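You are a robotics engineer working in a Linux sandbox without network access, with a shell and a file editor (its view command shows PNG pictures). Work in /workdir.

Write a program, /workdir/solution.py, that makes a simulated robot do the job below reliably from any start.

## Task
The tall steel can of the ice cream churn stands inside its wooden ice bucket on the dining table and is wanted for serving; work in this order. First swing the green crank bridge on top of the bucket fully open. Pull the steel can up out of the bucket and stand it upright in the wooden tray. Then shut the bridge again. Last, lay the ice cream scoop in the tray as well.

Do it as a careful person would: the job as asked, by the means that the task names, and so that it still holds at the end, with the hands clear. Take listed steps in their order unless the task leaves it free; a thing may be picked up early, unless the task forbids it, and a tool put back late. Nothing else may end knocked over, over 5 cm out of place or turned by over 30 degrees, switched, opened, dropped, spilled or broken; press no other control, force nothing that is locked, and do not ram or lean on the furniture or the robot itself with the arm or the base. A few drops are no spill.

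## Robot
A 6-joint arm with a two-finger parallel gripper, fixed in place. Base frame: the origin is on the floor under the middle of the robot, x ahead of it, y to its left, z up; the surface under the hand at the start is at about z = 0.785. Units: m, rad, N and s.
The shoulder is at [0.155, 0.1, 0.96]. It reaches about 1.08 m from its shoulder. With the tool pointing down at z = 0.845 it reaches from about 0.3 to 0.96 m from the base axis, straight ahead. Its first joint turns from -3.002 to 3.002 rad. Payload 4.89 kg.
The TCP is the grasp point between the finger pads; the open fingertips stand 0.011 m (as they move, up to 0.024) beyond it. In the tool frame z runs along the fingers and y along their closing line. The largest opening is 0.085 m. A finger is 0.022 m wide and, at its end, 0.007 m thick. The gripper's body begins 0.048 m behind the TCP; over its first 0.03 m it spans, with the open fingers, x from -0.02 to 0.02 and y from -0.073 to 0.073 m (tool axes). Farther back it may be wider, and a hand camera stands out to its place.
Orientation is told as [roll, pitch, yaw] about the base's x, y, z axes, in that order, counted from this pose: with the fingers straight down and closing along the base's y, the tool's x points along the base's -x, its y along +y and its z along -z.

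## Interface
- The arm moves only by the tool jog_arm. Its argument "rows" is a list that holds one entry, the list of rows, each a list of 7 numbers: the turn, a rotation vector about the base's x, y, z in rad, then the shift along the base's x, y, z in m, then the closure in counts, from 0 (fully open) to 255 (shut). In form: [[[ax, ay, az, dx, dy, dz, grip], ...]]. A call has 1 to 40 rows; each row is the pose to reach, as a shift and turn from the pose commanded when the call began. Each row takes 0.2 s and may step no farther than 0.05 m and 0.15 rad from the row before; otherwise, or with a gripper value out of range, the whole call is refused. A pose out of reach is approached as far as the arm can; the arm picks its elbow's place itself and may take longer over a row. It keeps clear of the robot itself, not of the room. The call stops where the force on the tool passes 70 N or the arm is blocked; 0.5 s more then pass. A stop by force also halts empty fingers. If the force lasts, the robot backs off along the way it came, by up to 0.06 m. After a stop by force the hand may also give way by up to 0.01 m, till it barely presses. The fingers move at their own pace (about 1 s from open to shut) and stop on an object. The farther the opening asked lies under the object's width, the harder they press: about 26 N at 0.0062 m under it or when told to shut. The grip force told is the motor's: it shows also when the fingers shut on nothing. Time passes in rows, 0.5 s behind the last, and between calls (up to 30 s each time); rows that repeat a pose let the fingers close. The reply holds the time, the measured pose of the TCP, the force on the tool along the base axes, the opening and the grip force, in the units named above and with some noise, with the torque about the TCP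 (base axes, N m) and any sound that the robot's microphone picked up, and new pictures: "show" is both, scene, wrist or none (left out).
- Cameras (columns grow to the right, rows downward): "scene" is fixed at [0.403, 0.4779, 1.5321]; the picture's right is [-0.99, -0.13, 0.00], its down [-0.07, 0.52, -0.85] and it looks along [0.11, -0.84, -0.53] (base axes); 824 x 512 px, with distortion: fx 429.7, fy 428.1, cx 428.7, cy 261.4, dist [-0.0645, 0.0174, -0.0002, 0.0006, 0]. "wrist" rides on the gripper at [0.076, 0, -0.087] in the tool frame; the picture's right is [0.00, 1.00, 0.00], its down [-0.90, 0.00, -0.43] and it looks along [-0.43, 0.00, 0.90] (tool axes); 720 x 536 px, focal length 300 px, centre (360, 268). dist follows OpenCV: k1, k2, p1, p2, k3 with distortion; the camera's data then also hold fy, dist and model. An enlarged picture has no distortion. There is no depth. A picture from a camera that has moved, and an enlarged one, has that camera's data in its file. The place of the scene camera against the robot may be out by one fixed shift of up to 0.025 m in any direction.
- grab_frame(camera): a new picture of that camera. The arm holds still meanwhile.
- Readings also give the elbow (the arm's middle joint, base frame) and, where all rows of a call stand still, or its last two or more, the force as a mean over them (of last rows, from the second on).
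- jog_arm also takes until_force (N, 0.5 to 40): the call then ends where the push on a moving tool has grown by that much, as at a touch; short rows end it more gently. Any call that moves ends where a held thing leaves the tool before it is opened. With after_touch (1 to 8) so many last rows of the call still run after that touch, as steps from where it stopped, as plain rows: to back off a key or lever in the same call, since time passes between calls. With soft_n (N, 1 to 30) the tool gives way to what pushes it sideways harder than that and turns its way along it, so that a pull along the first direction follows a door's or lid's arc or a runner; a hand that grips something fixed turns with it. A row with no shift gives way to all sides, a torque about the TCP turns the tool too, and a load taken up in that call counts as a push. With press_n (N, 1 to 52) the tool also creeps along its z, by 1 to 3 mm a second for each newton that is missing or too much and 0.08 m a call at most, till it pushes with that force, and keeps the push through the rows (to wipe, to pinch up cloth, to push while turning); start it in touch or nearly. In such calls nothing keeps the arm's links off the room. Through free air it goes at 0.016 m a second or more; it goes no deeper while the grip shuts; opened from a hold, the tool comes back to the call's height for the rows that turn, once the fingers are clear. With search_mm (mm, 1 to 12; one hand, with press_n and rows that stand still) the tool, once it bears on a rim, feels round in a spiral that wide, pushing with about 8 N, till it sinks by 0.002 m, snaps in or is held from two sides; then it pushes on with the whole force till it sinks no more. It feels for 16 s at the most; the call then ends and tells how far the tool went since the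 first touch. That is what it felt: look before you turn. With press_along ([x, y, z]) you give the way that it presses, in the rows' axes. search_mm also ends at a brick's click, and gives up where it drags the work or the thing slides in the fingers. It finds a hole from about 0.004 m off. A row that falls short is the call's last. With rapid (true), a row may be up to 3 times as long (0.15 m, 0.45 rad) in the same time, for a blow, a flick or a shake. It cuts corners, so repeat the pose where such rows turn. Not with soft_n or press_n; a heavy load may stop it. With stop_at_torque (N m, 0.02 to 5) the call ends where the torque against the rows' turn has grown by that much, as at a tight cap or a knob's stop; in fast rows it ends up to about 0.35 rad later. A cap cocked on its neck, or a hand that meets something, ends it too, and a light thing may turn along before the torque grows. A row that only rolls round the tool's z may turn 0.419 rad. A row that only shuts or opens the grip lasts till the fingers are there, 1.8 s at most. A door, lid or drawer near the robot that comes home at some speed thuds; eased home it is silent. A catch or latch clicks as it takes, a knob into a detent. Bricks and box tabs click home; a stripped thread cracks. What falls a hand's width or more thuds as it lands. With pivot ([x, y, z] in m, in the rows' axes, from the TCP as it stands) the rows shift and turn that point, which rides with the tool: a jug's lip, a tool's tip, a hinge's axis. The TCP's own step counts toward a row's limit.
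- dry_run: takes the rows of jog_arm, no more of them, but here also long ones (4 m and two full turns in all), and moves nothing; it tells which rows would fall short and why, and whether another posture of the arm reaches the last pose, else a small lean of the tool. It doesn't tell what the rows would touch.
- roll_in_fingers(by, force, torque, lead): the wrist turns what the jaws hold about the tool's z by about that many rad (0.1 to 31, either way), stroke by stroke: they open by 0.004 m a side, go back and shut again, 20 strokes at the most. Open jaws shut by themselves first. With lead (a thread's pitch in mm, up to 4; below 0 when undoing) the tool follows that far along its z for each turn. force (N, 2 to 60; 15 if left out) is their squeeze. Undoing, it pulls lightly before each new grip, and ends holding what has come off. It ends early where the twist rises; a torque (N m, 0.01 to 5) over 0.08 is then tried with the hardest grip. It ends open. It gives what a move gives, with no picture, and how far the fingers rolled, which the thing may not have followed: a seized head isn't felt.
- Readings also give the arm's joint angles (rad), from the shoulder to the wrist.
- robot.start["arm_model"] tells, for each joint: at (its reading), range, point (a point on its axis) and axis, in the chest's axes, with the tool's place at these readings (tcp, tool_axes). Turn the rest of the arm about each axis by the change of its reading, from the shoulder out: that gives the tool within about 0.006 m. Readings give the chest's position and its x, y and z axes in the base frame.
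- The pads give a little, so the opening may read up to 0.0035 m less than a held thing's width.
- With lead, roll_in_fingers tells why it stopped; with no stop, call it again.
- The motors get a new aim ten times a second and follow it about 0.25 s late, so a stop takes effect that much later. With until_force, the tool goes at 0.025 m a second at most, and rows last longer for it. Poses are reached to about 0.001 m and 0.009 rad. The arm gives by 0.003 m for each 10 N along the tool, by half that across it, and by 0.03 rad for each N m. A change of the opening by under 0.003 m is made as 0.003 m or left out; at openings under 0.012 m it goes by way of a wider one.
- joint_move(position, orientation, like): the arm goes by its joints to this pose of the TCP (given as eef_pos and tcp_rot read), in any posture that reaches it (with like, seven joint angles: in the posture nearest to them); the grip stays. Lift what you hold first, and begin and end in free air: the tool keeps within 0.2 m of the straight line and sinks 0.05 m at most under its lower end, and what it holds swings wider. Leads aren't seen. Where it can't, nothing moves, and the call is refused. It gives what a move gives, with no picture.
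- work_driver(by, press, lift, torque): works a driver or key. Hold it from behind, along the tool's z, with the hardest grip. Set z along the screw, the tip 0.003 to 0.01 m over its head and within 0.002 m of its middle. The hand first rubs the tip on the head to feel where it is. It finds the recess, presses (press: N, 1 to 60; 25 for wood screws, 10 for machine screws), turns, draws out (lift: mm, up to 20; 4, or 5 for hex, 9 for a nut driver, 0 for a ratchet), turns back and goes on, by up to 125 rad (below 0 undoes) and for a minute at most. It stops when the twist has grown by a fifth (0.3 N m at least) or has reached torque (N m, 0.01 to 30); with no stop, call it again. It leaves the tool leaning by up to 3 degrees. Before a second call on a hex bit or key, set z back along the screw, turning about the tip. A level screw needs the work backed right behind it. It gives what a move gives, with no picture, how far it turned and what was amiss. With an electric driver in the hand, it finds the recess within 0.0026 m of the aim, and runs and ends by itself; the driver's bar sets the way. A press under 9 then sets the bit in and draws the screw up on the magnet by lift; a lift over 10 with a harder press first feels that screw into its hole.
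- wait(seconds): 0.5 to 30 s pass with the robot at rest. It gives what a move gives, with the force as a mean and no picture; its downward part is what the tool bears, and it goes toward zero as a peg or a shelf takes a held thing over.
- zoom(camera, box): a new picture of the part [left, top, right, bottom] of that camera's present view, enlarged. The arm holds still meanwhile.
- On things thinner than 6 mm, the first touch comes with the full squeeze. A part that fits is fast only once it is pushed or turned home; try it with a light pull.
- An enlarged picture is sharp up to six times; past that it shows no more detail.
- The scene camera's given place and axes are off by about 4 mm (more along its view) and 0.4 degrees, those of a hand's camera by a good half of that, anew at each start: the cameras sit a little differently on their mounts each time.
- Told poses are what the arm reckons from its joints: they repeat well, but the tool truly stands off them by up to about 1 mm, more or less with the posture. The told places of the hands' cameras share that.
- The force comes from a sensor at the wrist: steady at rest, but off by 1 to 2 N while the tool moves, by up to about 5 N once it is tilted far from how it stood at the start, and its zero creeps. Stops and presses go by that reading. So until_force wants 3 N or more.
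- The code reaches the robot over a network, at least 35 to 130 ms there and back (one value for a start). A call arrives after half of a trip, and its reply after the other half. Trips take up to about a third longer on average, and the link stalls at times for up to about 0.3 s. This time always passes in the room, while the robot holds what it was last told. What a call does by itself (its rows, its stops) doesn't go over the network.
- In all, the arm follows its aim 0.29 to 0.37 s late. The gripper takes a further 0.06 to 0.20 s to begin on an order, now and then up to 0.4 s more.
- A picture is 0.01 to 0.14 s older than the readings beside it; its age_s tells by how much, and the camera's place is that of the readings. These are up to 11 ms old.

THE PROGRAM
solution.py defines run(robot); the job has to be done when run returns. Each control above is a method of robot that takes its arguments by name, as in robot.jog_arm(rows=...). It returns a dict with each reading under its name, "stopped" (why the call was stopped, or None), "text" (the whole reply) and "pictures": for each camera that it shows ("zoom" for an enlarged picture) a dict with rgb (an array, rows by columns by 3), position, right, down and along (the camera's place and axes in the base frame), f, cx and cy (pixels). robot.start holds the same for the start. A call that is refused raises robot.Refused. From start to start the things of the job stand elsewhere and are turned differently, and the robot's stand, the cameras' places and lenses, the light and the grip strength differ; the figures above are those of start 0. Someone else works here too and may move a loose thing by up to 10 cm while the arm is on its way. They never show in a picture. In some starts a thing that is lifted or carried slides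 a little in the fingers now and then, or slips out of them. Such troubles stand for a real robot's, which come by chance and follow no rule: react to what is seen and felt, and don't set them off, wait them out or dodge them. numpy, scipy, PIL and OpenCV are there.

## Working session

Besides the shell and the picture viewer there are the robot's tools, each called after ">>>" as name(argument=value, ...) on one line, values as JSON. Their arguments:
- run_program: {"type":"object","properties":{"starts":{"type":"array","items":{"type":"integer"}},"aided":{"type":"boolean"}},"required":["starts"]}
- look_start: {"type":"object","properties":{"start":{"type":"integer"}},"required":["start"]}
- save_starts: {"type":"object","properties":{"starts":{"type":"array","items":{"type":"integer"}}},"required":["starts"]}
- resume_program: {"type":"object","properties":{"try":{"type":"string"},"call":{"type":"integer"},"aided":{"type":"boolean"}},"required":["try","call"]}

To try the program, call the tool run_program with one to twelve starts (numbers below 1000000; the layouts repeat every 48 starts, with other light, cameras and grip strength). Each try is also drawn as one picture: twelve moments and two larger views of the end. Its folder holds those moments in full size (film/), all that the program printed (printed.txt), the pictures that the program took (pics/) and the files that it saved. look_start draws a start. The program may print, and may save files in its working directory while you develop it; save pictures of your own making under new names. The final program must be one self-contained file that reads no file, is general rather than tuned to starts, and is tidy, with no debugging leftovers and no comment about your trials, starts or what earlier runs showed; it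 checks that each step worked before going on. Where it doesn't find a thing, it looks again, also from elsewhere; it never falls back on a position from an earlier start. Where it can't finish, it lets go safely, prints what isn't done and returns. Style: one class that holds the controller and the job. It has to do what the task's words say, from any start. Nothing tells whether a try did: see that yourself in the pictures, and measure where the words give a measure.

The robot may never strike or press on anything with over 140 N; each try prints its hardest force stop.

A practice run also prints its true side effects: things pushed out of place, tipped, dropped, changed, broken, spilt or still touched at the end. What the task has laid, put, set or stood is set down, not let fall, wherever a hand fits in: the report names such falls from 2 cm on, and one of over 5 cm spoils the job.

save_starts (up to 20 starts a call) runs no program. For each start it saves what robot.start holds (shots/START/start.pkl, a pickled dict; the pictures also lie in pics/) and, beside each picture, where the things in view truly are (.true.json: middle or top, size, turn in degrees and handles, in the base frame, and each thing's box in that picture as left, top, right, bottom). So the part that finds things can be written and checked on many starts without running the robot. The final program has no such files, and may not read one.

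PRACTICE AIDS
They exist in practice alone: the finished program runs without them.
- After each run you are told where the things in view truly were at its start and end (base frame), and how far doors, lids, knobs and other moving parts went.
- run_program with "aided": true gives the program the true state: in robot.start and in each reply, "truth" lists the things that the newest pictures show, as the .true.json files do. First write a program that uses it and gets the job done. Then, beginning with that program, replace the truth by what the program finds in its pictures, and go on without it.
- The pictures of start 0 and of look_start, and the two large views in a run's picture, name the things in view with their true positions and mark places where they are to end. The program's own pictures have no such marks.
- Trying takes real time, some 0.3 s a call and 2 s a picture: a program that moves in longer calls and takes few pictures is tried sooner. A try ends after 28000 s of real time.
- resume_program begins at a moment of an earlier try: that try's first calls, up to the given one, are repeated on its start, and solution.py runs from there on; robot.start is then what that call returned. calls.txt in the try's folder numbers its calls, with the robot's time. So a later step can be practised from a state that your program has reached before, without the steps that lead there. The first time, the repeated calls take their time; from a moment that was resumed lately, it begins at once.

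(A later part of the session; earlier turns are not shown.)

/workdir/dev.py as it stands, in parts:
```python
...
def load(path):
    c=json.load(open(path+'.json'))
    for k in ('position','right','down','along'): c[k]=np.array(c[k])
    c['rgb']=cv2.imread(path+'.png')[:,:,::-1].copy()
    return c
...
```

```bash
cd /workdir; cat solution.py; ls runs; ls shots/0 shots/0/pics; cat shots/0/pics/*wrist*.true.json; cat shots/0/pics/000_wrist.json
```

```text
import numpy as np, pickle
from scipy.spatial.transform import Rotation as Rot
R0=np.diag([-1.,1.,-1.]); Z=np.array([0,0,1.])
np.set_printoptions(precision=4,suppress=True,linewidth=200)
def unit(a): return a/np.linalg.norm(a)
def tool(z,x):
    z=unit(z); x=unit(x-z*(x@z)); return np.stack([x,np.cross(z,x),z],1)
class A:
    def __init__(s,robot):
        s.robot=robot; s.r=robot.start; s.sync(); s.g=0
    def sync(s):
        s.p=np.array(s.r['eef_pos']); s.R=Rot.from_euler('xyz',s.r['tcp_rot']).as_matrix()@R0
    def go(s,poses,g=None,step=0.03,turn=0.1,hold=2,tag='',**kw):
        if g is not None: s.g=g
        L=[];p0,Ra=s.p,s.R
        for p,R in poses:
            rv=Rot.from_matrix(R@Ra.T).as_rotvec(); d=p-p0
            n=int(max(np.linalg.norm(rv)/turn,np.linalg.norm(d)/step))+1
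            L+=[(p0+d*k/n,Rot.from_rotvec(rv*k/n).as_matrix()@Ra) for k in range(1,n+1)]
            p0,Ra=p,R
        L+=[L[-1]]*hold
        while L:
            c,L=L[:40],L[40:]
            rows=[[*Rot.from_matrix(R@s.R.T).as_rotvec(),*(p-s.p),s.g] for p,R in c]
            s.r=r=s.robot.jog_arm(rows=[rows],**kw)
            s.p,s.R=c[-1]
            print(tag,'t',r['time_s'],'err',np.array(r['eef_pos'])-s.p,'F',r.get('mean force',r['contact_force']),'T',r['ft_torque'],'w',r['gripper_width'],r['grasp_force'],r['stopped'],[l for l in r['text'].split('\n') if 'sound' in l or 'reach' in l or 'heard' in l])
            if r['stopped'] or 'out of reach' in r['text']:
                print(r['text']); s.sync(); break
        return s.r
    def grip(s,g,**kw): return s.go([(s.p,s.R)],g,hold=3,tag='grip',**kw)
def cnt(w): return int(round(255*(1-w/0.085)))
def run(robot):
    T={t['name']:t for t in robot.start['truth']}
    a=A(robot); rad=np.radians
    def look(names=('churn can','churn dasher')):
        for t in a.r.get('truth',[]): T[t['name']]=t
        print('   TRUE',[(t['name'][6:],t.get('pivot',t.get('centre',t.get('top'))),t.get('now',t.get('tilt')),t.get('yaw')) for t in a.r.get('truth',[]) if t['name'] in names])
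    b=T['churn bridge']; pv=np.array(b['pivot']); v=unit(np.array(b['axis'])); u=np.cross(Z,v)
    c=pv+0.14*u
    def lean(al): return tool(-np.cos(al)*Z-np.sin(al)*u,np.sin(al)*Z-np.cos(al)*u)
    def hold(th,phi,r=0.285,h=0.003,back=0):
        th=rad(th); R=lean(rad(phi)-th)
        return pv+r*(np.cos(th)*u+np.sin(th)*Z)+h*(np.cos(th)*Z-np.sin(th)*u)-back*R[:,2],R
    def stroke(d0,d,phi,h):
        a.go([hold(t,phi,h=h) for t in np.linspace(d0,d,int(abs(d-d0)/3)+2)[1:]],tag=str(d))
    a.go([(c+0.25*Z+0.2*u,lean(0.5)),hold(0,60,back=0.07)],cnt(0.06))
    a.go([hold(0,60)],step=0.01)
    a.grip(255)
    stroke(0,72,60,0.003)
    a.grip(cnt(0.06))
    a.go([hold(72,115,h=0)])
    a.grip(255)
    stroke(72,105.5,115,0)
    a.grip(cnt(0.06))
    a.go([(a.p+0.04*Z+0.06*u,a.R)])
    a.go([(c+0.2*Z+0.05*u,lean(0.44)),(c+0.08*Z+0.03*u,lean(0.44))],cnt(0.02),show='wrist'); look()
    for gam,r,dz in ((0,0.049,0),(15,0.049,0),(30,0.049,0),(30,0.049,-0.003),(40,0.049,-0.003)):
        can=np.array(T['churn can']['centre']); can[2]=0.959
        print('== gamma',gam,r,dz)
        R=lean(rad(gam)); p=can-r*v+dz*Z+0.008*np.sin(rad(gam))*u
        a.go([(p+0.06*Z,R)])
        a.go([(p,R)],step=0.008,show='wrist'); look()
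        a.go([(p+0.002*v,R)],255,hold=4,show='wrist'); look()
        a.go([(p+0.002*v+0.1*Z,R)],step=0.02)
        a.go([(p+0.002*v+0.1*Z+0.03*u,R),(p+0.002*v+0.1*Z,R),(p+0.002*v+0.01*Z,R)],show='wrist'); look()
        a.go([(p+0.002*v-0.01*Z,R)],step=0.003,until_force=4)
        a.go([(a.p-0.002*v,R)],cnt(0.02),hold=4,show='wrist'); look()
        a.go([(a.p+0.06*Z,R)],step=0.01,show='wrist'); look()
    # tray
    tr=np.array(T['wooden tray']['top']); p=tr-0.1*v+0.09*u; p[2]=0.835
    a.go([(c+0.2*Z+0.05*u,lean(0.2)),(p+0.2*Z+0.1*u,lean(0.1)),(p,lean(0.1))],255,show='wrist'); look(('wooden tray',))
    a.go([(p+0.04*u,a.R)],step=0.003,until_force=15,show='wrist'); look(('wooden tray',))
    a.go([(p,a.R),(p+0.2*Z+0.1*u,a.R)],0,show='wrist'); look(('wooden tray',))
    sc=T['ice cream scoop']; s=np.array(sc['centre']); y=rad(sc['yaw']); d=np.array([np.cos(y),np.sin(y),0]); w=np.cross(Z,d)
    if w@u<0: w=-w
    al=rad(70); R=tool(-np.cos(al)*Z-np.sin(al)*w,Z)
    a.go([(s+0.25*Z+0.1*w,tool(-Z,-w)),(s+0.03*Z+0.1*w,R)],show='both')
    robot.zoom(camera='wrist',box=[180,130,540,400])
002_start1
005_start0
007_start0
008_start0
008_start1
008_start3
009_start44
shots/0:
pics
start.pkl

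shots/0/pics:
000_scene.json
000_scene.png
000_scene.true.json
000_wrist.json
000_wrist.png
000_wrist.true.json
{"time_s": 0.0, "things": [{"name": "churn bridge", "centre": [0.43, -0.299, 0.998], "handles": [[0.43, -0.157, 0.993]], "moves": "turns", "axis": [1.0, 0.0, 0.0], "pivot": [0.43, -0.44, 0.993], "now": -0.0, "shut_open": [0.0, 105.0], "box": [150, 197, 335, 237]}, {"name": "churn can", "centre": [0.43, -0.3, 0.876], "size": [0.1, 0.1, 0.165], "yaw": 180.0, "tilt": 0, "foot_top_z": [0.794, 0.959], "box": [221, 167, 297, 237]}, {"name": "wooden tray", "top": [0.79, -0.5, 0.794], "size": [0.33, 0.24], "yaw": 180.0}, {"name": "ice cream scoop", "centre": [0.654, -0.017, 0.798], "size": [0.19, 0.048, 0.026], "yaw": 136.0, "tilt": 0, "foot_top_z": [0.785, 0.811], "handles": [[0.684, -0.047, 0.798]], "box": [368, 256, 427, 304]}, {"name": "churn crank", "centre": [0.43, -0.244, 1.076], "handles": [[0.43, -0.22, 1.105]], "moves": "turns", "axis": [0.0, 0.0, -1.0], "pivot": [0.43, -0.3, 1.02], "now": 0.0, "shut_open": [0.0, 360.0], "box": [222, 214, 289, 256]}]}{"position": [0.2972, -0.1096, 1.4726], "right": [-0.0, 1.0, 0.0013], "down": [0.9031, -0.0005, 0.4294], "along": [0.4294, 0.0011, -0.9031], "f": 300.2, "cx": 360.0, "cy": 268.0, "age_s": 0.02}
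```

View /workdir/start0/pics/000_scene.png

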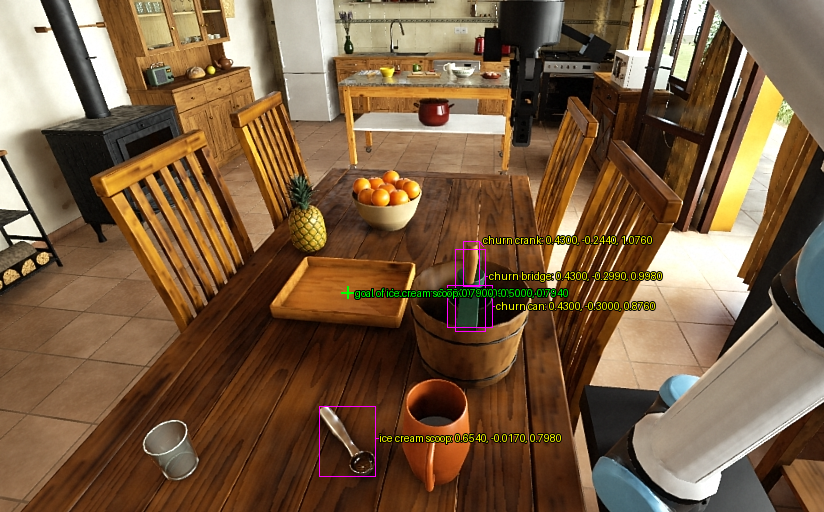

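View /workdir/start0/pics/000_wrist.png

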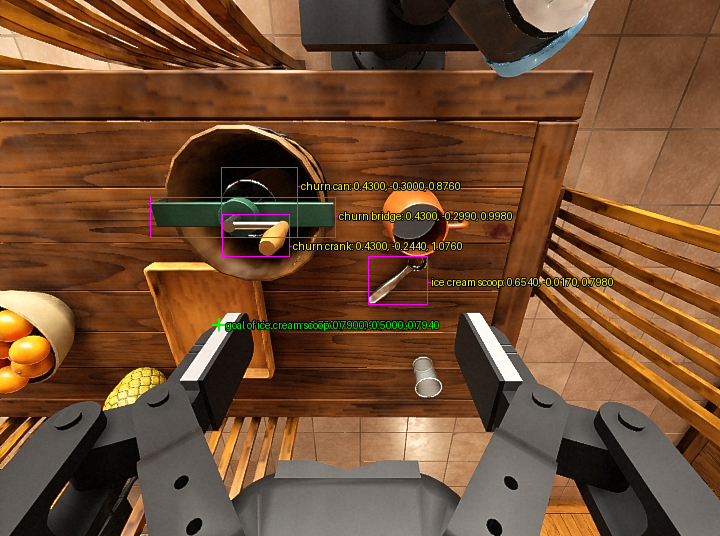

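```bash
cd /workdir; cat tab.py; python tab.py; cat mont.py
```

```text
import json,pickle,numpy as np
for s in range(48):
    T={}
    for c in ('scene','wrist'):
        for t in json.load(open(f'shots/{s}/pics/000_{c}.true.json'))['things']: T.setdefault(t['name'],t)
    d=pickle.load(open(f'shots/{s}/start.pkl','rb'))
    b=T.get('churn bridge');c=T.get('churn can');tr=T.get('wooden tray');sc=T.get('ice cream scoop');cr=T.get('churn crank')
    h=np.array(b['handles'][0])-b['pivot']
    print(s,'eef',d['eef_pos'],'| piv',b['pivot'],'ang %.0f len %.3f'%(np.degrees(np.arctan2(h[1],h[0])),np.linalg.norm(h)),b['shut_open'][1],b['now'],'| can',c and (c['centre'],c['size'],c['yaw']),'| tray',tr and (tr['top'],tr['size'],tr['yaw']),'| sc',sc and (sc['centre'],sc['size'],sc['yaw']),'| cr',cr and (cr['now'],np.round(np.array(cr['handles'][0])-cr['pivot'],3).tolist()), list(set(T)-{'churn bridge','churn can','wooden tray','ice cream scoop','churn crank'}))
0 eef [0.3719, -0.1102, 1.3859] | piv [0.43, -0.44, 0.993] ang 90 len 0.283 105.0 -0.0 | can ([0.43, -0.3, 0.876], [0.1, 0.1, 0.165], 180.0) | tray ([0.79, -0.5, 0.794], [0.33, 0.24], 180.0) | sc ([0.654, -0.017, 0.798], [0.19, 0.048, 0.026], 136.0) | cr (0.0, [0.0, 0.08, 0.085]) []
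1 eef [0.2518, -0.2953, 1.3852] | piv [0.43, -0.39, 0.993] ang 90 len 0.283 105.0 -0.0 | can ([0.43, -0.25, 0.876], [0.1, 0.1, 0.165], -180.0) | tray ([0.79, -0.45, 0.794], [0.33, 0.24], 180.0) | sc ([0.757, 0.038, 0.798], [0.19, 0.048, 0.026], -116.0) | cr (0.0, [0.0, 0.08, 0.085]) []
2 eef [0.2743, -0.2754, 1.3856] | piv [0.48, -0.44, 0.993] ang 90 len 0.283 105.0 -0.0 | can ([0.48, -0.3, 0.876], [0.1, 0.1, 0.165], 180.0) | tray ([0.84, -0.5, 0.794], [0.33, 0.24], 180.0) | sc ([0.719, 0.019, 0.798], [0.19, 0.048, 0.026], -155.0) | cr (0.0, [0.0, 0.08, 0.085]) []
3 eef [0.3873, 0.0225, 1.3859] | piv [0.43, -0.49, 0.993] ang 90 len 0.283 105.0 -0.0 | can ([0.43, -0.35, 0.876], [0.1, 0.1, 0.165], 180.0) | tray ([0.79, -0.55, 0.794], [0.33, 0.24], 180.0) | sc ([0.923, -0.252, 0.798], [0.19, 0.048, 0.026], 53.0) | cr (0.0, [0.0, 0.08, 0.085]) []
4 eef [0.3326, -0.1999, 1.4164] | piv [0.43, -0.49, 0.993] ang 90 len 0.283 105.0 -0.0 | can ([0.43, -0.35, 0.876], [0.1, 0.1, 0.165], -180.0) | tray ([0.79, -0.55, 0.794], [0.33, 0.24], 180.0) | sc ([0.868, -0.208, 0.798], [0.19, 0.048, 0.026], -148.0) | cr (0.0, [0.0, 0.08, 0.085]) []
5 eef [0.2862, -0.2621, 1.4301] | piv [0.48, -0.44, 0.993] ang 90 len 0.283 105.0 -0.0 | can ([0.48, -0.3, 0.876], [0.1, 0.1, 0.165], -180.0) | tray ([0.84, -0.5, 0.794], [0.33, 0.24], 180.0) | sc ([0.889, -0.181, 0.798], [0.19, 0.048, 0.026], 40.0) | cr (0.0, [0.0, 0.08, 0.085]) []
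6 eef [0.2127, -0.4443, 1.3865] | piv [0.48, -0.44, 0.993] ang 90 len 0.283 105.0 -0.0 | can ([0.48, -0.3, 0.876], [0.1, 0.1, 0.165], 180.0) | tray ([0.84, -0.5, 0.794], [0.33, 0.24], 180.0) | sc ([0.692, -0.052, 0.798], [0.19, 0.048, 0.026], -123.0) | cr None []
7 eef [0.3875, -0.0265, 1.3857] | piv [0.48, -0.39, 0.993] ang 90 len 0.283 105.0 -0.0 | can ([0.48, -0.25, 0.876], [0.1, 0.1, 0.165], 180.0) | tray ([0.84, -0.45, 0.794], [0.33, 0.24], 180.0) | sc ([0.738, 0.007, 0.798], [0.19, 0.048, 0.026], -41.0) | cr (0.0, [0.0, 0.08, 0.085]) []
8 eef [0.3197, -0.2201, 1.3859] | piv [0.43, -0.39, 0.993] ang 90 len 0.283 105.0 -0.0 | can ([0.43, -0.25, 0.876], [0.1, 0.1, 0.165], 180.0) | tray ([0.79, -0.45, 0.794], [0.33, 0.24], 180.0) | sc ([0.821, 0.01, 0.798], [0.19, 0.048, 0.026], 179.0) | cr (0.0, [0.0, 0.08, 0.085]) []
9 eef [0.2578, -0.3982, 1.3859] | piv [0.43, -0.44, 0.993] ang 90 len 0.283 105.0 -0.0 | can ([0.43, -0.3, 0.876], [0.1, 0.1, 0.165], 180.0) | tray ([0.79, -0.5, 0.794], [0.33, 0.24], 180.0) | sc ([0.659, 0.043, 0.798], [0.19, 0.048, 0.026], -137.0) | cr (0.0, [0.0, 0.08, 0.085]) []
10 eef [0.3784, 0.0852, 1.4088] | piv [0.43, -0.49, 0.993] ang 90 len 0.283 105.0 -0.0 | can ([0.43, -0.35, 0.876], [0.1, 0.1, 0.165], 180.0) | tray ([0.79, -0.55, 0.794], [0.33, 0.24], 180.0) | sc ([0.847, -0.15, 0.798], [0.19, 0.048, 0.026], -115.0) | cr None []
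11 eef [0.2952, -0.2518, 1.3857] | piv [0.382, -0.509, 0.993] ang 45 len 0.283 105.0 -0.0 | can ([0.481, -0.41, 0.876], [0.1, 0.1, 0.165], 135.0) | tray ([0.594, -0.806, 0.794], [0.33, 0.24], 135.0) | sc ([0.752, -0.465, 0.798], [0.19, 0.048, 0.026], -92.0) | cr (0.0, [0.056, 0.056, 0.085]) []
12 eef [0.1383, 0.3624, 1.3855] | piv [0.49, 0.43, 0.993] ang 180 len 0.283 105.0 -0.0 | can ([0.35, 0.43, 0.876], [0.1, 0.1, 0.165], -90.0) | tray ([0.55, 0.79, 0.794], [0.33, 0.24], -90.0) | sc ([0.219, 0.899, 0.798], [0.19, 0.048, 0.026], -178.0) | cr (0.0, [-0.08, 0.0, 0.085]) []
13 eef [0.1724, -0.3481, 1.4422] | piv [0.43, -0.49, 0.993] ang 90 len 0.283 105.0 -0.0 | can ([0.43, -0.35, 0.876], [0.1, 0.1, 0.165], -180.0) | tray ([0.79, -0.55, 0.794], [0.33, 0.24], 180.0) | sc ([0.87, -0.227, 0.798], [0.19, 0.048, 0.026], -32.0) | cr None []
14 eef [0.1475, -0.488, 1.3862] | piv [0.43, -0.49, 0.993] ang 90 len 0.283 105.0 -0.0 | can ([0.43, -0.35, 0.876], [0.1, 0.1, 0.165], -180.0) | tray ([0.79, -0.55, 0.794], [0.33, 0.24], 180.0) | sc ([0.672, -0.145, 0.798], [0.19, 0.048, 0.026], -165.0) | cr None []
15 eef [0.3581, -0.1489, 1.3858] | piv [0.43, -0.39, 0.993] ang 90 len 0.283 105.0 -0.0 | can ([0.43, -0.25, 0.876], [0.1, 0.1, 0.165], -180.0) | tray ([0.79, -0.45, 0.794], [0.33, 0.24], 180.0) | sc ([0.747, -0.024, 0.798], [0.19, 0.048, 0.026], 118.0) | cr (0.0, [0.0, 0.08, 0.085]) []
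16 eef [0.2979, -0.2484, 1.3856] | piv [0.48, -0.39, 0.993] ang 90 len 0.283 105.0 -0.0 | can ([0.48, -0.25, 0.876], [0.1, 0.1, 0.165], 180.0) | tray ([0.84, -0.45, 0.794], [0.33, 0.24], 180.0) | sc ([0.769, -0.015, 0.798], [0.19, 0.048, 0.026], -172.0) | cr (0.0, [0.0, 0.08, 0.085]) []
17 eef [0.3835, 0.057, 1.3859] | piv [0.43, -0.49, 0.993] ang 90 len 0.283 105.0 -0.0 | can ([0.43, -0.35, 0.876], [0.1, 0.1, 0.165], -180.0) | tray ([0.79, -0.55, 0.794], [0.33, 0.24], 180.0) | sc ([0.914, -0.239, 0.798], [0.19, 0.048, 0.026], 117.0) | cr None []
18 eef [0.3873, 0.0131, 1.3858] | piv [0.43, -0.39, 0.993] ang 90 len 0.283 105.0 -0.0 | can ([0.43, -0.25, 0.876], [0.1, 0.1, 0.165], -180.0) | tray ([0.79, -0.45, 0.794], [0.33, 0.24], 180.0) | sc ([0.826, -0.135, 0.798], [0.19, 0.048, 0.026], -58.0) | cr (0.0, [0.0, 0.08, 0.085]) []
19 eef [0.3579, -0.149, 1.3859] | piv [0.43, -0.49, 0.993] ang 90 len 0.283 105.0 -0.0 | can ([0.43, -0.35, 0.876], [0.1, 0.1, 0.165], 180.0) | tray ([0.79, -0.55, 0.794], [0.33, 0.24], 180.0) | sc ([0.919, -0.244, 0.798], [0.19, 0.048, 0.026], -161.0) | cr (0.0, [0.0, 0.08, 0.085]) []
20 eef [0.215, -0.5176, 1.3859] | piv [0.48, -0.44, 0.993] ang 90 len 0.283 105.0 -0.0 | can ([0.48, -0.3, 0.876], [0.1, 0.1, 0.165], -180.0) | tray ([0.84, -0.5, 0.794], [0.33, 0.24], 180.0) | sc ([0.861, -0.076, 0.798], [0.19, 0.048, 0.026], 75.0) | cr None []
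21 eef [0.3042, -0.2409, 1.4138] | piv [0.48, -0.44, 0.993] ang 90 len 0.283 105.0 -0.0 | can ([0.48, -0.3, 0.876], [0.1, 0.1, 0.165], -180.0) | tray ([0.84, -0.5, 0.794], [0.33, 0.24], 180.0) | sc ([0.847, -0.095, 0.798], [0.19, 0.048, 0.026], 47.0) | cr (0.0, [0.0, 0.08, 0.085]) []
22 eef [0.3768, -0.0927, 1.3857] | piv [0.48, -0.39, 0.993] ang 90 len 0.283 105.0 -0.0 | can ([0.48, -0.25, 0.876], [0.1, 0.1, 0.165], -180.0) | tray ([0.84, -0.45, 0.794], [0.33, 0.24], 180.0) | sc ([0.794, 0.064, 0.798], [0.19, 0.048, 0.026], 149.0) | cr (0.0, [0.0, 0.08, 0.085]) []
23 eef [0.3182, 0.2228, 1.3854] | piv [0.49, 0.43, 0.993] ang 180 len 0.283 105.0 -0.0 | can ([0.35, 0.43, 0.876], [0.1, 0.1, 0.165], -90.0) | tray ([0.55, 0.79, 0.794], [0.33, 0.24], -90.0) | sc ([0.179, 0.858, 0.798], [0.19, 0.048, 0.026], -103.0) | cr (0.0, [-0.08, 0.0, 0.085]) []
24 eef [0.3288, -0.206, 1.4113] | piv [0.43, -0.49, 0.993] ang 90 len 0.283 105.0 -0.0 | can ([0.43, -0.35, 0.876], [0.1, 0.1, 0.165], 180.0) | tray ([0.79, -0.55, 0.794], [0.33, 0.24], 180.0) | sc ([0.625, -0.207, 0.798], [0.19, 0.048, 0.026], 80.0) | cr (0.0, [0.0, 0.08, 0.085]) []
25 eef [0.3859, -0.0425, 1.3866] | piv [0.43, -0.49, 0.993] ang 90 len 0.283 105.0 -0.0 | can ([0.43, -0.35, 0.876], [0.1, 0.1, 0.165], 180.0) | tray ([0.79, -0.55, 0.794], [0.33, 0.24], 180.0) | sc ([0.964, -0.243, 0.798], [0.19, 0.048, 0.026], 55.0) | cr (0.0, [0.0, 0.08, 0.085]) []
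26 eef [0.2555, -0.3994, 1.386] | piv [0.43, -0.39, 0.993] ang 90 len 0.283 105.0 -0.0 | can ([0.43, -0.25, 0.876], [0.1, 0.1, 0.165], 180.0) | tray ([0.79, -0.45, 0.794], [0.33, 0.24], 180.0) | sc ([0.748, -0.073, 0.798], [0.19, 0.048, 0.026], 93.0) | cr (0.0, [0.0, 0.08, 0.085]) []
27 eef [0.3704, -0.1143, 1.43] | piv [0.43, -0.39, 0.993] ang 90 len 0.283 105.0 -0.0 | can ([0.43, -0.25, 0.876], [0.1, 0.1, 0.165], -180.0) | tray ([0.79, -0.45, 0.794], [0.33, 0.24], 180.0) | sc ([0.828, -0.087, 0.798], [0.19, 0.048, 0.026], -67.0) | cr (0.0, [0.0, 0.08, 0.085]) []
28 eef [0.3707, 0.1157, 1.4155] | piv [0.43, -0.39, 0.993] ang 90 len 0.283 105.0 -0.0 | can ([0.43, -0.25, 0.876], [0.1, 0.1, 0.165], 180.0) | tray ([0.79, -0.45, 0.794], [0.33, 0.24], 180.0) | sc ([0.912, -0.003, 0.798], [0.19, 0.048, 0.026], 18.0) | cr None []
29 eef [0.3882, -0.0026, 1.426] | piv [0.43, -0.49, 0.993] ang 90 len 0.283 105.0 -0.0 | can ([0.43, -0.35, 0.876], [0.1, 0.1, 0.165], 180.0) | tray ([0.79, -0.55, 0.794], [0.33, 0.24], 180.0) | sc ([0.766, -0.155, 0.798], [0.19, 0.048, 0.026], 11.0) | cr None []
30 eef [0.388, -0.0055, 1.434] | piv [0.48, -0.39, 0.993] ang 90 len 0.283 105.0 -0.0 | can ([0.48, -0.25, 0.876], [0.1, 0.1, 0.165], 180.0) | tray ([0.84, -0.45, 0.794], [0.33, 0.24], 180.0) | sc ([0.695, 0.004, 0.798], [0.19, 0.048, 0.026], -169.0) | cr (0.0, [0.0, 0.08, 0.085]) []
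31 eef [0.319, -0.2207, 1.3856] | piv [0.43, -0.39, 0.993] ang 90 len 0.283 105.0 -0.0 | can ([0.43, -0.25, 0.876], [0.1, 0.1, 0.165], 180.0) | tray ([0.79, -0.45, 0.794], [0.33, 0.24], 180.0) | sc ([0.744, -0.157, 0.798], [0.19, 0.048, 0.026], 170.0) | cr (0.0, [0.0, 0.08, 0.085]) []
32 eef [0.2453, -0.301, 1.3862] | piv [0.43, -0.49, 0.993] ang 90 len 0.283 105.0 -0.0 | can ([0.43, -0.35, 0.876], [0.1, 0.1, 0.165], 180.0) | tray ([0.79, -0.55, 0.794], [0.33, 0.24], 180.0) | sc ([0.601, -0.095, 0.798], [0.19, 0.048, 0.026], 100.0) | cr (0.0, [0.0, 0.08, 0.085]) []
33 eef [0.1683, -0.5339, 1.3864] | piv [0.43, -0.44, 0.993] ang 90 len 0.283 105.0 -0.0 | can ([0.43, -0.3, 0.876], [0.1, 0.1, 0.165], 180.0) | tray ([0.79, -0.5, 0.794], [0.33, 0.24], 180.0) | sc ([0.739, -0.094, 0.798], [0.19, 0.048, 0.026], 130.0) | cr None []
34 eef [0.3265, 0.2104, 1.418] | piv [0.651, 0.24, 0.993] ang 135 len 0.284 105.0 -0.0 | can ([0.552, 0.339, 0.876], [0.1, 0.1, 0.165], -135.0) | tray ([0.948, 0.453, 0.794], [0.33, 0.24], -135.0) | sc ([0.657, 0.578, 0.798], [0.19, 0.048, 0.026], 124.0) | cr (0.0, [-0.057, 0.057, 0.085]) []
35 eef [0.2019, 0.3307, 1.3868] | piv [0.49, 0.43, 0.993] ang 180 len 0.283 105.0 -0.0 | can ([0.35, 0.43, 0.876], [0.1, 0.1, 0.165], -90.0) | tray ([0.55, 0.79, 0.794], [0.33, 0.24], -90.0) | sc ([0.2, 0.966, 0.798], [0.19, 0.048, 0.026], -164.0) | cr (0.0, [-0.08, 0.0, 0.085]) []
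36 eef [0.3732, 0.1071, 1.4365] | piv [0.43, -0.44, 0.993] ang 90 len 0.283 105.0 -0.0 | can ([0.43, -0.3, 0.876], [0.1, 0.1, 0.165], 180.0) | tray ([0.79, -0.5, 0.794], [0.33, 0.24], 180.0) | sc ([0.588, -0.017, 0.798], [0.19, 0.048, 0.026], 89.0) | cr None []
37 eef [0.3866, -0.0329, 1.3861] | piv [0.48, -0.34, 0.993] ang 90 len 0.283 105.0 -0.0 | can ([0.48, -0.2, 0.876], [0.1, 0.1, 0.165], -180.0) | tray ([0.84, -0.4, 0.794], [0.33, 0.24], 180.0) | sc ([0.855, 0.044, 0.798], [0.19, 0.048, 0.026], -177.0) | cr (0.0, [0.0, 0.08, 0.085]) []
38 eef [0.3219, -0.2168, 1.4272] | piv [0.43, -0.44, 0.993] ang 90 len 0.283 105.0 -0.0 | can ([0.43, -0.3, 0.876], [0.1, 0.1, 0.165], 180.0) | tray ([0.79, -0.5, 0.794], [0.33, 0.24], 180.0) | sc ([0.841, -0.151, 0.798], [0.19, 0.048, 0.026], 81.0) | cr (0.0, [0.0, 0.08, 0.085]) []
39 eef [0.3808, -0.0742, 1.3862] | piv [0.43, -0.39, 0.993] ang 90 len 0.283 105.0 -0.0 | can ([0.43, -0.25, 0.876], [0.1, 0.1, 0.165], 180.0) | tray ([0.79, -0.45, 0.794], [0.33, 0.24], 180.0) | sc ([0.769, -0.208, 0.798], [0.19, 0.048, 0.026], 179.0) | cr (0.0, [0.0, 0.08, 0.085]) []
40 eef [0.3693, 0.1167, 1.3866] | piv [0.651, 0.24, 0.993] ang 135 len 0.284 105.0 -0.0 | can ([0.552, 0.339, 0.876], [0.1, 0.1, 0.165], -135.0) | tray ([0.948, 0.453, 0.794], [0.33, 0.24], -135.0) | sc ([0.681, 0.585, 0.798], [0.19, 0.048, 0.026], -76.0) | cr (0.0, [-0.057, 0.057, 0.085]) []
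41 eef [0.2572, 0.2904, 1.3862] | piv [0.65, 0.241, 0.993] ang 135 len 0.283 105.0 -0.0 | can ([0.551, 0.34, 0.876], [0.1, 0.1, 0.165], -135.0) | tray ([0.947, 0.453, 0.794], [0.33, 0.24], -135.0) | sc ([0.651, 0.591, 0.798], [0.19, 0.048, 0.026], 49.0) | cr (0.0, [-0.056, 0.056, 0.085]) []
42 eef [0.3179, -0.2222, 1.4284] | piv [0.43, -0.39, 0.993] ang 90 len 0.283 105.0 -0.0 | can ([0.43, -0.25, 0.876], [0.1, 0.1, 0.165], 180.0) | tray ([0.79, -0.45, 0.794], [0.33, 0.24], 180.0) | sc ([0.837, -0.125, 0.798], [0.19, 0.048, 0.026], 9.0) | cr (0.0, [0.0, 0.08, 0.085]) []
43 eef [0.3701, 0.1159, 1.3853] | piv [0.43, -0.39, 0.993] ang 90 len 0.283 105.0 -0.0 | can ([0.43, -0.25, 0.876], [0.1, 0.1, 0.165], -180.0) | tray ([0.79, -0.45, 0.794], [0.33, 0.24], 180.0) | sc ([0.881, -0.088, 0.798], [0.19, 0.048, 0.026], 165.0) | cr (0.0, [0.0, 0.08, 0.085]) []
44 eef [0.3799, -0.077, 1.3863] | piv [0.43, -0.39, 0.993] ang 90 len 0.283 105.0 -0.0 | can ([0.43, -0.25, 0.876], [0.1, 0.1, 0.165], 180.0) | tray ([0.79, -0.45, 0.794], [0.33, 0.24], 180.0) | sc ([0.717, -0.102, 0.798], [0.19, 0.048, 0.026], 168.0) | cr (0.0, [0.0, 0.08, 0.085]) []
45 eef [0.376, 0.0958, 1.3862] | piv [0.43, -0.39, 0.993] ang 90 len 0.283 105.0 -0.0 | can ([0.43, -0.25, 0.876], [0.1, 0.1, 0.165], 180.0) | tray ([0.79, -0.45, 0.794], [0.33, 0.24], 180.0) | sc ([0.698, 0.03, 0.798], [0.19, 0.048, 0.026], -116.0) | cr (0.0, [0.0, 0.08, 0.085]) []
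46 eef [0.3585, -0.1484, 1.3859] | piv [0.43, -0.49, 0.993] ang 90 len 0.283 105.0 -0.0 | can ([0.43, -0.35, 0.876], [0.1, 0.1, 0.165], 180.0) | tray ([0.79, -0.55, 0.794], [0.33, 0.24], 180.0) | sc ([0.675, -0.132, 0.798], [0.19, 0.048, 0.026], 156.0) | cr (0.0, [0.0, 0.08, 0.085]) []
47 eef [0.2392, -0.3055, 1.386] | piv [0.43, -0.49, 0.993] ang 90 len 0.283 105.0 -0.0 | can ([0.43, -0.35, 0.876], [0.1, 0.1, 0.165], 180.0) | tray ([0.79, -0.55, 0.794], [0.33, 0.24], 180.0) | sc ([0.899, -0.261, 0.798], [0.19, 0.048, 0.026], 0.0) | cr (0.0, [0.0, 0.08, 0.085]) []
import sys,cv2,numpy as np
out=sys.argv[1]; n=int(sys.argv[2]); w=int(sys.argv[3]); fs=sys.argv[4:]
ims=[]
for f in fs:
    im=cv2.imread(f); im=cv2.resize(im,(w,int(im.shape[0]*w/im.shape[1])),interpolation=cv2.INTER_AREA)
    cv2.putText(im,f[-32:],(3,12),0,0.4,(0,255,255),1); ims.append(im)
H=max(i.shape[0] for i in ims)
ims=[np.pad(i,((0,H-i.shape[0]),(0,0),(0,0))) for i in ims]
while len(ims)%n: ims.append(ims[0]*0)
cv2.imwrite(out,np.vstack([np.hstack(ims[i:i+n]) for i in range(0,len(ims),n)]))
```

```bash
cd /workdir; python -c "
import pickle,numpy as np
d=pickle.load(open('shots/0/start.pkl','rb'))
print([k for k in d]); 
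import pprint; pprint.pprint(d['arm_model'],width=200)
print({k:(v if k!='rgb' else v.shape) for k,v in d['pictures']['wrist'].items()})
print({k:(v if k!='rgb' else v.shape) for k,v in d['pictures']['scene'].items()})
for s in range(0,48,4):
    d=pickle.load(open(f'shots/{s}/start.pkl','rb')); print(s,d['chest position'],d['arm_model']['joints'][0] if 'joints' in d['arm_model'] else '',d['tcp_rot'])
"; grep -n -E "TRUE|==|^ t " runs/009_start44/printed.txt | head -30 | cut -c1-220
```

```text
['stopped', 'text', 'time_s', 'eef_pos', 'tcp_rot', 'contact_force', 'ft_torque', 'gripper_width', 'grasp_force', 'joint angles', 'elbow', 'chest position', 'chest axes', 'pictures', 'arm_model']
{'at': [-0.75538, -0.22794, 0.0, 1.09432, 0.86568, 1.57097, -0.75503],
 'axis': [[0.0, 0.0, 1.0], [0.6856, 0.728, 0.0], [0.0, 0.0, 0.0], [0.6856, 0.728, 0.0], [-0.6856, -0.728, 0.0], [-0.728, 0.6856, 0.0007], [-0.0007, 0.0003, -1.0]],
 'point': [[0.06, 0.0, 0.0], [0.1546, 0.1005, 0.0], [0.1546, 0.1005, 0.0], [-0.0051, 0.0709, 0.414], [0.2123, -0.1338, 0.6679], [0.2994, -0.0414, 0.6679], [0.3722, -0.1099, 0.5678]],
 'range': [[-2.96706, 2.96706], [-1.65806, 1.95477], [0.0, 0.0], [0.03491, 2.86234], [-1.15192, 4.76475], [-2.96706, 2.96706], [-3.05433, 3.05433]],
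 'slides': [False, False, False, False, False, False, False],
 'tcp': [0.3721, -0.1099, 0.4258],
 'tool_axes': [[-1.0, 0.0004, 0.0007], [0.0004, 1.0, 0.0003], [-0.0007, 0.0003, -1.0]]}
{'position': array([ 0.2972, -0.1096,  1.4726]), 'right': array([-0.    ,  1.    ,  0.0013]), 'down': array([ 9.031e-01, -5.000e-04,  4.294e-01]), 'along': array([ 0.4294,  0.0011, -0.9031]), 'f': 300.2, 'cx': 360.0, 'cy': 268.0, 'age_s': 0.02, 'rgb': (536, 720, 3)}
{'position': array([0.403 , 0.4779, 1.5321]), 'right': array([-0.9909, -0.1349,  0.    ]), 'down': array([-0.0714,  0.5245, -0.8484]), 'along': array([ 0.1144, -0.8406, -0.5294]), 'f': 429.7, 'cx': 428.7, 'cy': 261.4, 'fy': 428.1, 'dist': array([-0.0645,  0.0174, -0.0002,  0.0006,  0.    ]), 'model': 'radial', 'age_s': 0.093, 'rgb': (512, 824, 3)}
0 [0.0001, 0.0002, 0.96]  [0.0, 0.0, 0.0]
4 [0.0001, 0.0, 0.96]  [0.0, 0.0, 0.0]
8 [0.0001, 0.0, 0.9601]  [0.0, 0.0, 0.0]
12 [-0.0003, 0.0001, 0.96]  [0.0, 0.002, 0.0]
16 [0.0, 0.0, 0.9599]  [0.0, -0.002, -0.002]
20 [-0.0001, 0.0001, 0.9601]  [0.0, 0.0, 0.0]
24 [0.0001, 0.0002, 0.9599]  [0.0, 0.0, -0.002]
28 [-0.0, -0.0002, 0.9598]  [0.0, 0.001, 0.0]
32 [0.0001, -0.0001, 0.9599]  [0.0, 0.0, 0.0]
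36 [-0.0001, 0.0002, 0.9598]  [0.0, 0.0, 0.0]
40 [0.0, -0.0, 0.9599]  [0.0, -0.002, 0.0]
44 [-0.0001, -0.0002, 0.96]  [-0.002, -0.002, -0.002]
1: t 6.1 err [-0.0002 -0.      0.    ] F [-1.09, 0.18, -3.11] T [-0.51, -0.14, 0.11] w 0.0604 0.1 None []
2: t 8.6 err [-0.0002  0.0001 -0.0003] F [-0.98, 0.04, -2.72] T [-0.44, -0.1, 0.05] w 0.0604 0.0 None []
6: t 21.6 err [-0.0003  0.0008 -0.0002] F [-1.39, -0.01, -1.54] T [-0.24, -0.15, 0.05] w 0.0595 0.1 None []
10: t 31.0 err [ 0.0002  0.0006 -0.0001] F [-0.35, -0.18, -0.46] T [0.06, 0.02, -0.02] w 0.0595 0.0 None []
11: t 34.7 err [-0.0002  0.0004  0.0003] F [-0.76, -0.11, -1.38] T [-0.13, -0.17, 0.05] w 0.0196 0.1 None []
12:   TRUE [('can', [0.43, -0.25, 0.876], 0, -180.0), ('dasher', [0.43, -0.25, 0.984], 0.0, None)]
13:== gamma 0 0.049 0
14: t 36.8 err [0.0006 0.0003 0.0007] F [0.15, -0.21, -0.33] T [0.04, 0.09, 0.01] w 0.0196 0.1 None []
15: t 39.5 err [ 0.0004  0.0007 -0.0002] F [-0.11, -0.5, 0.2] T [0.09, 0.01, 0.02] w 0.0196 0.1 None []
16:   TRUE [('can', [0.43, -0.25, 0.876], 0, -180.0), ('dasher', [0.43, -0.25, 0.984], 0.0, None)]
17: t 41.2 err [-0.0002  0.      0.0001] F [-0.47, -0.64, 0.4] T [0.05, -0.06, -0.01] w 0.006 20.3 None []
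18:   TRUE [('can', [0.43, -0.25, 0.877], 0, -179.0), ('dasher', [0.43, -0.25, 0.984], -0.0, None)]
19: t 43.3 err [0.     0.0004 0.0002] F [-0.09, 0.11, -2.57] T [0.0, 0.13, -0.01] w 0.006 20.7 None []
20: t 45.8 err [0.     0.0006 0.0006] F [0.55, -0.7, -3.31] T [0.04, 0.22, 0.01] w 0.006 20.2 None []
21:   TRUE [('can', [0.429, -0.249, 0.886], 1, -179.0), ('dasher', [0.431, -0.249, 0.994], -0.0, None)]
22: t 47.6 err [0.0001 0.0004 0.0101] F [0.3, -0.5, -2.0] T [0.07, 0.02, 0.02] w 0.006 20.3 stopped in row 6: the force on the tool changed by as much as was asked; the commanded pose now lies on the row's line, as far a
36: t 49.3 err [0.0004 0.0006 0.0001] F [-0.04, -0.22, 0.12] T [0.05, -0.02, 0.02] w 0.0199 0.1 None []
37:   TRUE [('can', [0.43, -0.249, 0.876], 0, -179.0), ('dasher', [0.43, -0.249, 0.984], -0.0, None)]
38: t 51.6 err [-0.0003 -0.0003 -0.0006] F [-0.15, -0.61, -0.53] T [0.12, -0.02, -0.01] w 0.0199 0.0 None []
39:   TRUE [('can', [0.43, -0.249, 0.876], 0, -179.0), ('dasher', [0.43, -0.249, 0.984], -0.0, None)]
40:== gamma 15 0.049 0
41: t 53.3 err [ 0.0005 -0.0001  0.0006] F [-0.97, -0.47, -0.57] T [-0.02, -0.15, 0.02] w 0.0199 0.0 None []
42: t 56.0 err [ 0.0004  0.     -0.0004] F [-0.49, -0.18, -0.75] T [-0.04, -0.07, 0.02] w 0.0199 0.1 None []
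43:   TRUE [('can', [0.43, -0.249, 0.876], 0, -179.0), ('dasher', [0.43, -0.249, 0.984], -0.0, None)]
44: t 57.7 err [ 0.     -0.0001 -0.0005] F [-0.88, -0.77, -0.45] T [0.04, 0.05, 0.03] w 0.0065 21.2 None []
45:   TRUE [('can', [0.43, -0.25, 0.877], 0, 180.0), ('dasher', [0.43, -0.25, 0.984], 0.1, None)]
46: t 59.8 err [ 0.     -0.0003 -0.0004] F [-0.92, -0.14, -3.5] T [-0.04, 0.05, -0.01] w 0.0065 20.8 None []
47: t 62.3 err [ 0.0002 -0.0005 -0.0007] F [-0.12, -0.26, -3.57] T [-0.07, 0.03, 0.01] w 0.0065 20.7 None []
48:   TRUE [('can', [0.43, -0.25, 0.887], 0, 180.0), ('dasher', [0.43, -0.25, 0.994], 0.1, None)]
49: t 64.0 err [-0.0004 -0.0007  0.0096] F [-0.7, -0.5, -3.6] T [0.03, 0.03, 0.02] w 0.0065 20.9 stopped in row 6: the force on the tool changed by as much as was asked; the commanded pose now lies on the row's line, as 
```

```bash
cd /workdir; sed -n 49,140p runs/009_start44/printed.txt | grep -E "TRUE|==|^ t |stopped" | cut -c1-420; sed -n 22,35p runs/009_start44/printed.txt | cut -c1-400; ls runs/008_start0/pics runs/009_start44/pics
```

```text
 t 64.0 err [-0.0004 -0.0007  0.0096] F [-0.7, -0.5, -3.6] T [0.03, 0.03, 0.02] w 0.0065 20.9 stopped in row 6: the force on the tool changed by as much as was asked; the commanded pose now lies on the row's line, as far along as the tool got []
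stopped in row 6: the force on the tool changed by as much as was asked; the commanded pose now lies on the row's line, as far along as the tool got
 t 65.7 err [0.0007 0.0005 0.0001] F [-0.49, 0.06, -1.06] T [-0.08, -0.12, 0.01] w 0.0199 0.0 None []
   TRUE [('can', [0.43, -0.25, 0.876], 0, 180.0), ('dasher', [0.43, -0.25, 0.984], 0.1, None)]
 t 68.0 err [0.0004 0.0009 0.0002] F [-0.51, 0.01, -0.8] T [-0.05, -0.05, 0.0] w 0.0199 0.1 None []
   TRUE [('can', [0.43, -0.25, 0.876], 0, 180.0), ('dasher', [0.43, -0.25, 0.984], 0.1, None)]
== gamma 30 0.049 0
 t 69.7 err [0.0006 0.0007 0.0003] F [-1.01, 0.08, -1.21] T [-0.18, -0.14, 0.01] w 0.0199 0.1 None []
 t 72.4 err [0.0007 0.0006 0.0001] F [-0.57, 0.09, -1.39] T [-0.14, -0.09, 0.01] w 0.0199 0.1 None []
   TRUE [('can', [0.438, -0.296, 0.876], 0, -176.0), ('dasher', [0.438, -0.296, 0.984], 0.6, None)]
 t 74.1 err [0.001  0.0004 0.    ] F [-0.95, 0.16, -1.5] T [-0.17, -0.13, 0.04] w 0.0 16.5 None []
   TRUE [('can', [0.438, -0.296, 0.876], 0, -176.0), ('dasher', [0.438, -0.296, 0.984], 0.6, None)]
 t 76.2 err [0.0009 0.0007 0.0001] F [-1.25, 0.09, -1.84] T [-0.2, -0.16, 0.04] w 0.0 16.1 None []
 t 78.7 err [0.0004 0.0009 0.0001] F [-1.26, -0.03, -1.91] T [-0.14, -0.14, 0.05] w 0.0 16.1 None []
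   TRUE [('can', [0.438, -0.296, 0.876], 0, -176.0), ('dasher', [0.438, -0.296, 0.984], 0.6, None)]
 t 81.2 err [0.0008 0.0003 0.    ] F [-1.13, -0.02, -1.2] T [-0.12, -0.15, 0.05] w 0.0 16.8 None []
 t 82.9 err [0.0004 0.0004 0.0002] F [-0.88, -0.16, -1.73] T [-0.15, -0.11, 0.02] w 0.0199 0.1 None []
   TRUE [('can', [0.438, -0.296, 0.876], 0, -176.0), ('dasher', [0.438, -0.296, 0.984], 0.6, None)]
 t 85.2 err [0.0002 0.0007 0.0002] F [-1.17, -0.22, -1.61] T [-0.17, -0.15, 0.03] w 0.0199 0.0 None []
   TRUE [('can', [0.438, -0.296, 0.876], 0, -176.0), ('dasher', [0.438, -0.296, 0.984], 0.6, None)]
== gamma 30 0.049 -0.003
 t 86.8 err [0.0004 0.001  0.    ] F [-1.09, -0.43, -1.52] T [-0.15, -0.15, 0.04] w 0.0199 0.0 None []
 t 89.5 err [0.0009 0.001  0.    ] F [-1.36, 0.13, -1.34] T [-0.2, -0.19, 0.06] w 0.0199 0.0 None []
   TRUE [('can', [0.438, -0.296, 0.876], 0, -176.0), ('dasher', [0.438, -0.296, 0.984], 0.6, None)]
 t 91.2 err [0.0002 0.0005 0.0004] F [-1.47, 0.22, -1.29] T [-0.16, -0.07, 0.07] w 0.0072 21.2 None []
   TRUE [('can', [0.438, -0.296, 0.877], 0, -177.0), ('dasher', [0.437, -0.296, 0.984], 0.7, None)]
 t 93.5 err [ 0.0005  0.0005 -0.0001] F [-1.33, 0.21, -4.25] T [-0.15, -0.06, 0.06] w 0.0072 20.7 None []
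 t 95.8 err [0.0003 0.0004 0.0003] F [-0.84, 0.0, -4.5] T [-0.14, -0.02, 0.06] w 0.0072 21.0 None []
   TRUE [('can', [0.438, -0.297, 0.887], 0, -177.0), ('dasher', [0.438, -0.297, 0.994], 0.7, None)]
 t 97.5 err [ 0.0005 -0.0001  0.0101] F [-1.4, 0.5, -3.7] T [-0.17, -0.04, 0.06] w 0.0072 20.6 stopped in row 6: the force on the tool changed by as much as was asked; the commanded pose now lies on the row's line, as far along as the tool got []
stopped in row 6: the force on the tool changed by as much as was asked; the commanded pose now lies on the row's line, as far along as the tool got
 t 99.2 err [0.0008 0.0006 0.0001] F [-1.07, -0.04, -1.5] T [-0.16, -0.14, 0.04] w 0.0196 0.1 None []
   TRUE [('can', [0.439, -0.297, 0.876], 0, -176.0), ('dasher', [0.439, -0.297, 0.984], 0.7, None)]
 t 101.7 err [-0.0002  0.0009  0.0005] F [-1.13, 0.31, -1.61] T [-0.22, -0.18, 0.04] w 0.0196 0.1 None []
   TRUE [('can', [0.439, -0.297, 0.876], 0, -176.0), ('dasher', [0.439, -0.297, 0.984], 0.7, None)]
== gamma 40 0.049 -0.003
 t 103.2 err [-0.0007  0.0012  0.0008] F [-1.55, -0.15, -1.69] T [-0.26, -0.17, 0.08] w 0.0196 0.0 None []
 t 105.9 err [-0.0002  0.0004 -0.0003] F [-1.09, 0.18, -1.93] T [-0.26, -0.16, 0.07] w 0.0196 0.0 None []
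   TRUE [('can', [0.439, -0.297, 0.876], 0, -176.0), ('dasher', [0.439, -0.297, 0.984], 0.7, None)]
 t 107.6 err [0.     0.0007 0.0001] F [-1.3, 0.85, -1.53] T [-0.26, -0.01, 0.07] w 0.0079 20.8 None []
   TRUE [('can', [0.438, -0.296, 0.877], 0, -175.0), ('dasher', [0.438, -0.296, 0.984], 0.8, None)]
 t 109.9 err [-0.0001  0.0003 -0.0001] F [-1.7, 0.18, -4.84] T [-0.24, -0.12, 0.14] w 0.0079 20.2 None []
 t 112.6 err [-0.0007  0.0011  0.0002] F [-1.3, -0.17, -4.9] T [-0.19, -0.04, 0.07] w 0.0079 20.9 None []
   TRUE [('can', [0.438, -0.296, 0.887], 1, -175.0), ('dasher', [0.437, -0.295, 0.995], 0.8, None)]
 t 114.3 err [0.0001 0.0001 0.0104] F [-1.4, 0.4, -4.5] T [-0.26, -0.05, 0.08] w 0.0079 20.5 stopped in row 6: the force on the tool changed by as much as was asked; the commanded pose now lies on the row's line, as far along as the tool got []
stopped in row 6: the force on the tool changed by as much as was asked; the commanded pose now lies on the row's line, as far along as the tool got
 t 116.0 err [ 0.0007  0.0006 -0.0003] F [-1.31, -0.05, -2.43] T [-0.27, -0.19, 0.08] w 0.0196 0.0 None []
   TRUE [('can', [0.439, -0.296, 0.876], 0, -176.0), ('dasher', [0.439, -0.296, 0.984], 0.8, None)]
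 t 118.3 err [-0.0003  0.0005  0.    ] F [-1.21, 0.13, -2.24] T [-0.25, -0.19, 0.08] w 0.0196 0.0 None []
   TRUE [('can', [0.439, -0.296, 0.876], 0, -176.0), ('dasher', [0.439, -0.296, 0.984], 0.8, None)]
 t 124.6 err [ 0.0003  0.0005 -0.0005] F [-0.26, -0.65, -0.25] T [0.09, -0.08, 0.01] w 0.0 17.2 None []
   TRUE [(' tray', [0.79, -0.45, 0.794], None, 180.0), (' tray', [0.79, -0.45, 0.805], 0, 180.0)]
 t 128.6 err [0.0001 0.0003 0.    ] F [-0.13, -1.92, -0.07] T [0.03, -0.04, 0.0] w 0.0 16.9 None []
   TRUE [(' tray', [0.788, -0.438, 0.794], None, 178.0), (' tray', [0.788, -0.438, 0.805], 0, 178.0)]
 t 131.7 err [-0.0004  0.0005 -0.0007] F [-0.9, -0.01, -0.17] T [0.0, -0.11, -0.01] w 0.0852 0.0 None []
   TRUE [(' tray', [0.788, -0.438, 0.794], None, 178.0), (' tray', [0.788, -0.438, 0.805], 0, 178.0)]
 t 47.6 err [0.0001 0.0004 0.0101] F [0.3, -0.5, -2.0] T [0.07, 0.02, 0.02] w 0.006 20.3 stopped in row 6: the force on the tool changed by as much as was asked; the commanded pose now lies on the row's line, as far along as the tool got []
time_s: 47.6
eef_pos: [0.3831, -0.2496, 0.9591]
tcp_rot: [-0.002, -0.002, 1.571]
contact_force: [0.3, -0.5, -2.0]
ft_torque: [0.07, 0.02, 0.02]
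gripper_width: 0.006
grasp_force: 20.3
joint angles: [-0.993, -0.15, 0.0, 2.194, 2.046, 1.569, -2.566]
elbow: [0.031, 0.057, 1.3801]
joints allow a turn about the tool's z of: [5.585, -0.349]
chest position: [-0.0001, -0.0002, 0.96]
chest axes: [[1.0, 0.0, 0.0], [0.0, 1.0, 0.0], [0.0, 0.0, 1.0]]
stopped in row 6: the force on the tool changed by as much as was asked; the commanded pose now lies on the row's line, as far along as the tool got
runs/008_start0/pics:
000_scene.json
000_scene.png
000_wrist.json
000_wrist.png
004_wrist.json
004_wrist.png
010_wrist.json
010_wrist.png
013_wrist.json
013_wrist.png
021_wrist.json
021_wrist.png
025_wrist.json
025_wrist.png
027_wrist.json
027_wrist.png
028_wrist.json
028_wrist.png
030_wrist.json
030_wrist.png
032_wrist.json
032_wrist.png
034_scene.json
034_scene.png
034_wrist.json
034_wrist.png
035_scene.json
035_scene.png
035_wrist.json
035_wrist.png
036_scene.json
036_scene.png
036_wrist.json
036_wrist.png
037_scene.json
037_scene.png
037_wrist.json
037_wrist.png
038_scene.json
038_scene.png
038_wrist.json
038_wrist.png
039_scene.json
039_scene.png
039_wrist.json
039_wrist.png
040_scene.json
040_scene.png
040_wrist.json
040_wrist.png
046_wrist.json
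046_wrist.png
049_wrist.json
049_wrist.png
059_wrist.json
059_wrist.png
062_wrist.json
062_wrist.png
063_wrist.json
063_wrist.png
065_wrist.json
065_wrist.png
066_zoom.json
066_zoom.png
067_wrist.json
067_wrist.png
068_zoom.json
068_zoom.png

runs/009_start44/pics:
000_scene.json
000_scene.png
000_wrist.json
000_wrist.png
015_wrist.json
015_wrist.png
018_wrist.json
018_wrist.png
019_wrist.json
019_wrist.png
022_wrist.json
022_wrist.png
025_wrist.json
025_wrist.png
026_wrist.json
026_wrist.png
029_wrist.json
029_wrist.png
030_wrist.json
030_wrist.png
033_wrist.json
033_wrist.png
035_wrist.json
035_wrist.png
037_wrist.json
037_wrist.png
039_wrist.json
039_wrist.png
041_wrist.json
041_wrist.png
043_wrist.json
043_wrist.png
046_wrist.json
046_wrist.png
047_wrist.json
047_wrist.png
050_wrist.json
050_wrist.png
051_wrist.json
051_wrist.png
054_wrist.json
054_wrist.png
057_wrist.json
057_wrist.png
058_wrist.json
058_wrist.png
061_wrist.json
061_wrist.png
062_wrist.json
062_wrist.png
065_wrist.json
065_wrist.png
067_wrist.json
067_wrist.png
069_wrist.json
069_wrist.png
070_wrist.json
070_wrist.png
072_wrist.json
072_wrist.png
073_wrist.json
073_wrist.png
075_scene.json
075_scene.png
075_wrist.json
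075_wrist.png
076_zoom.json
076_zoom.png
```

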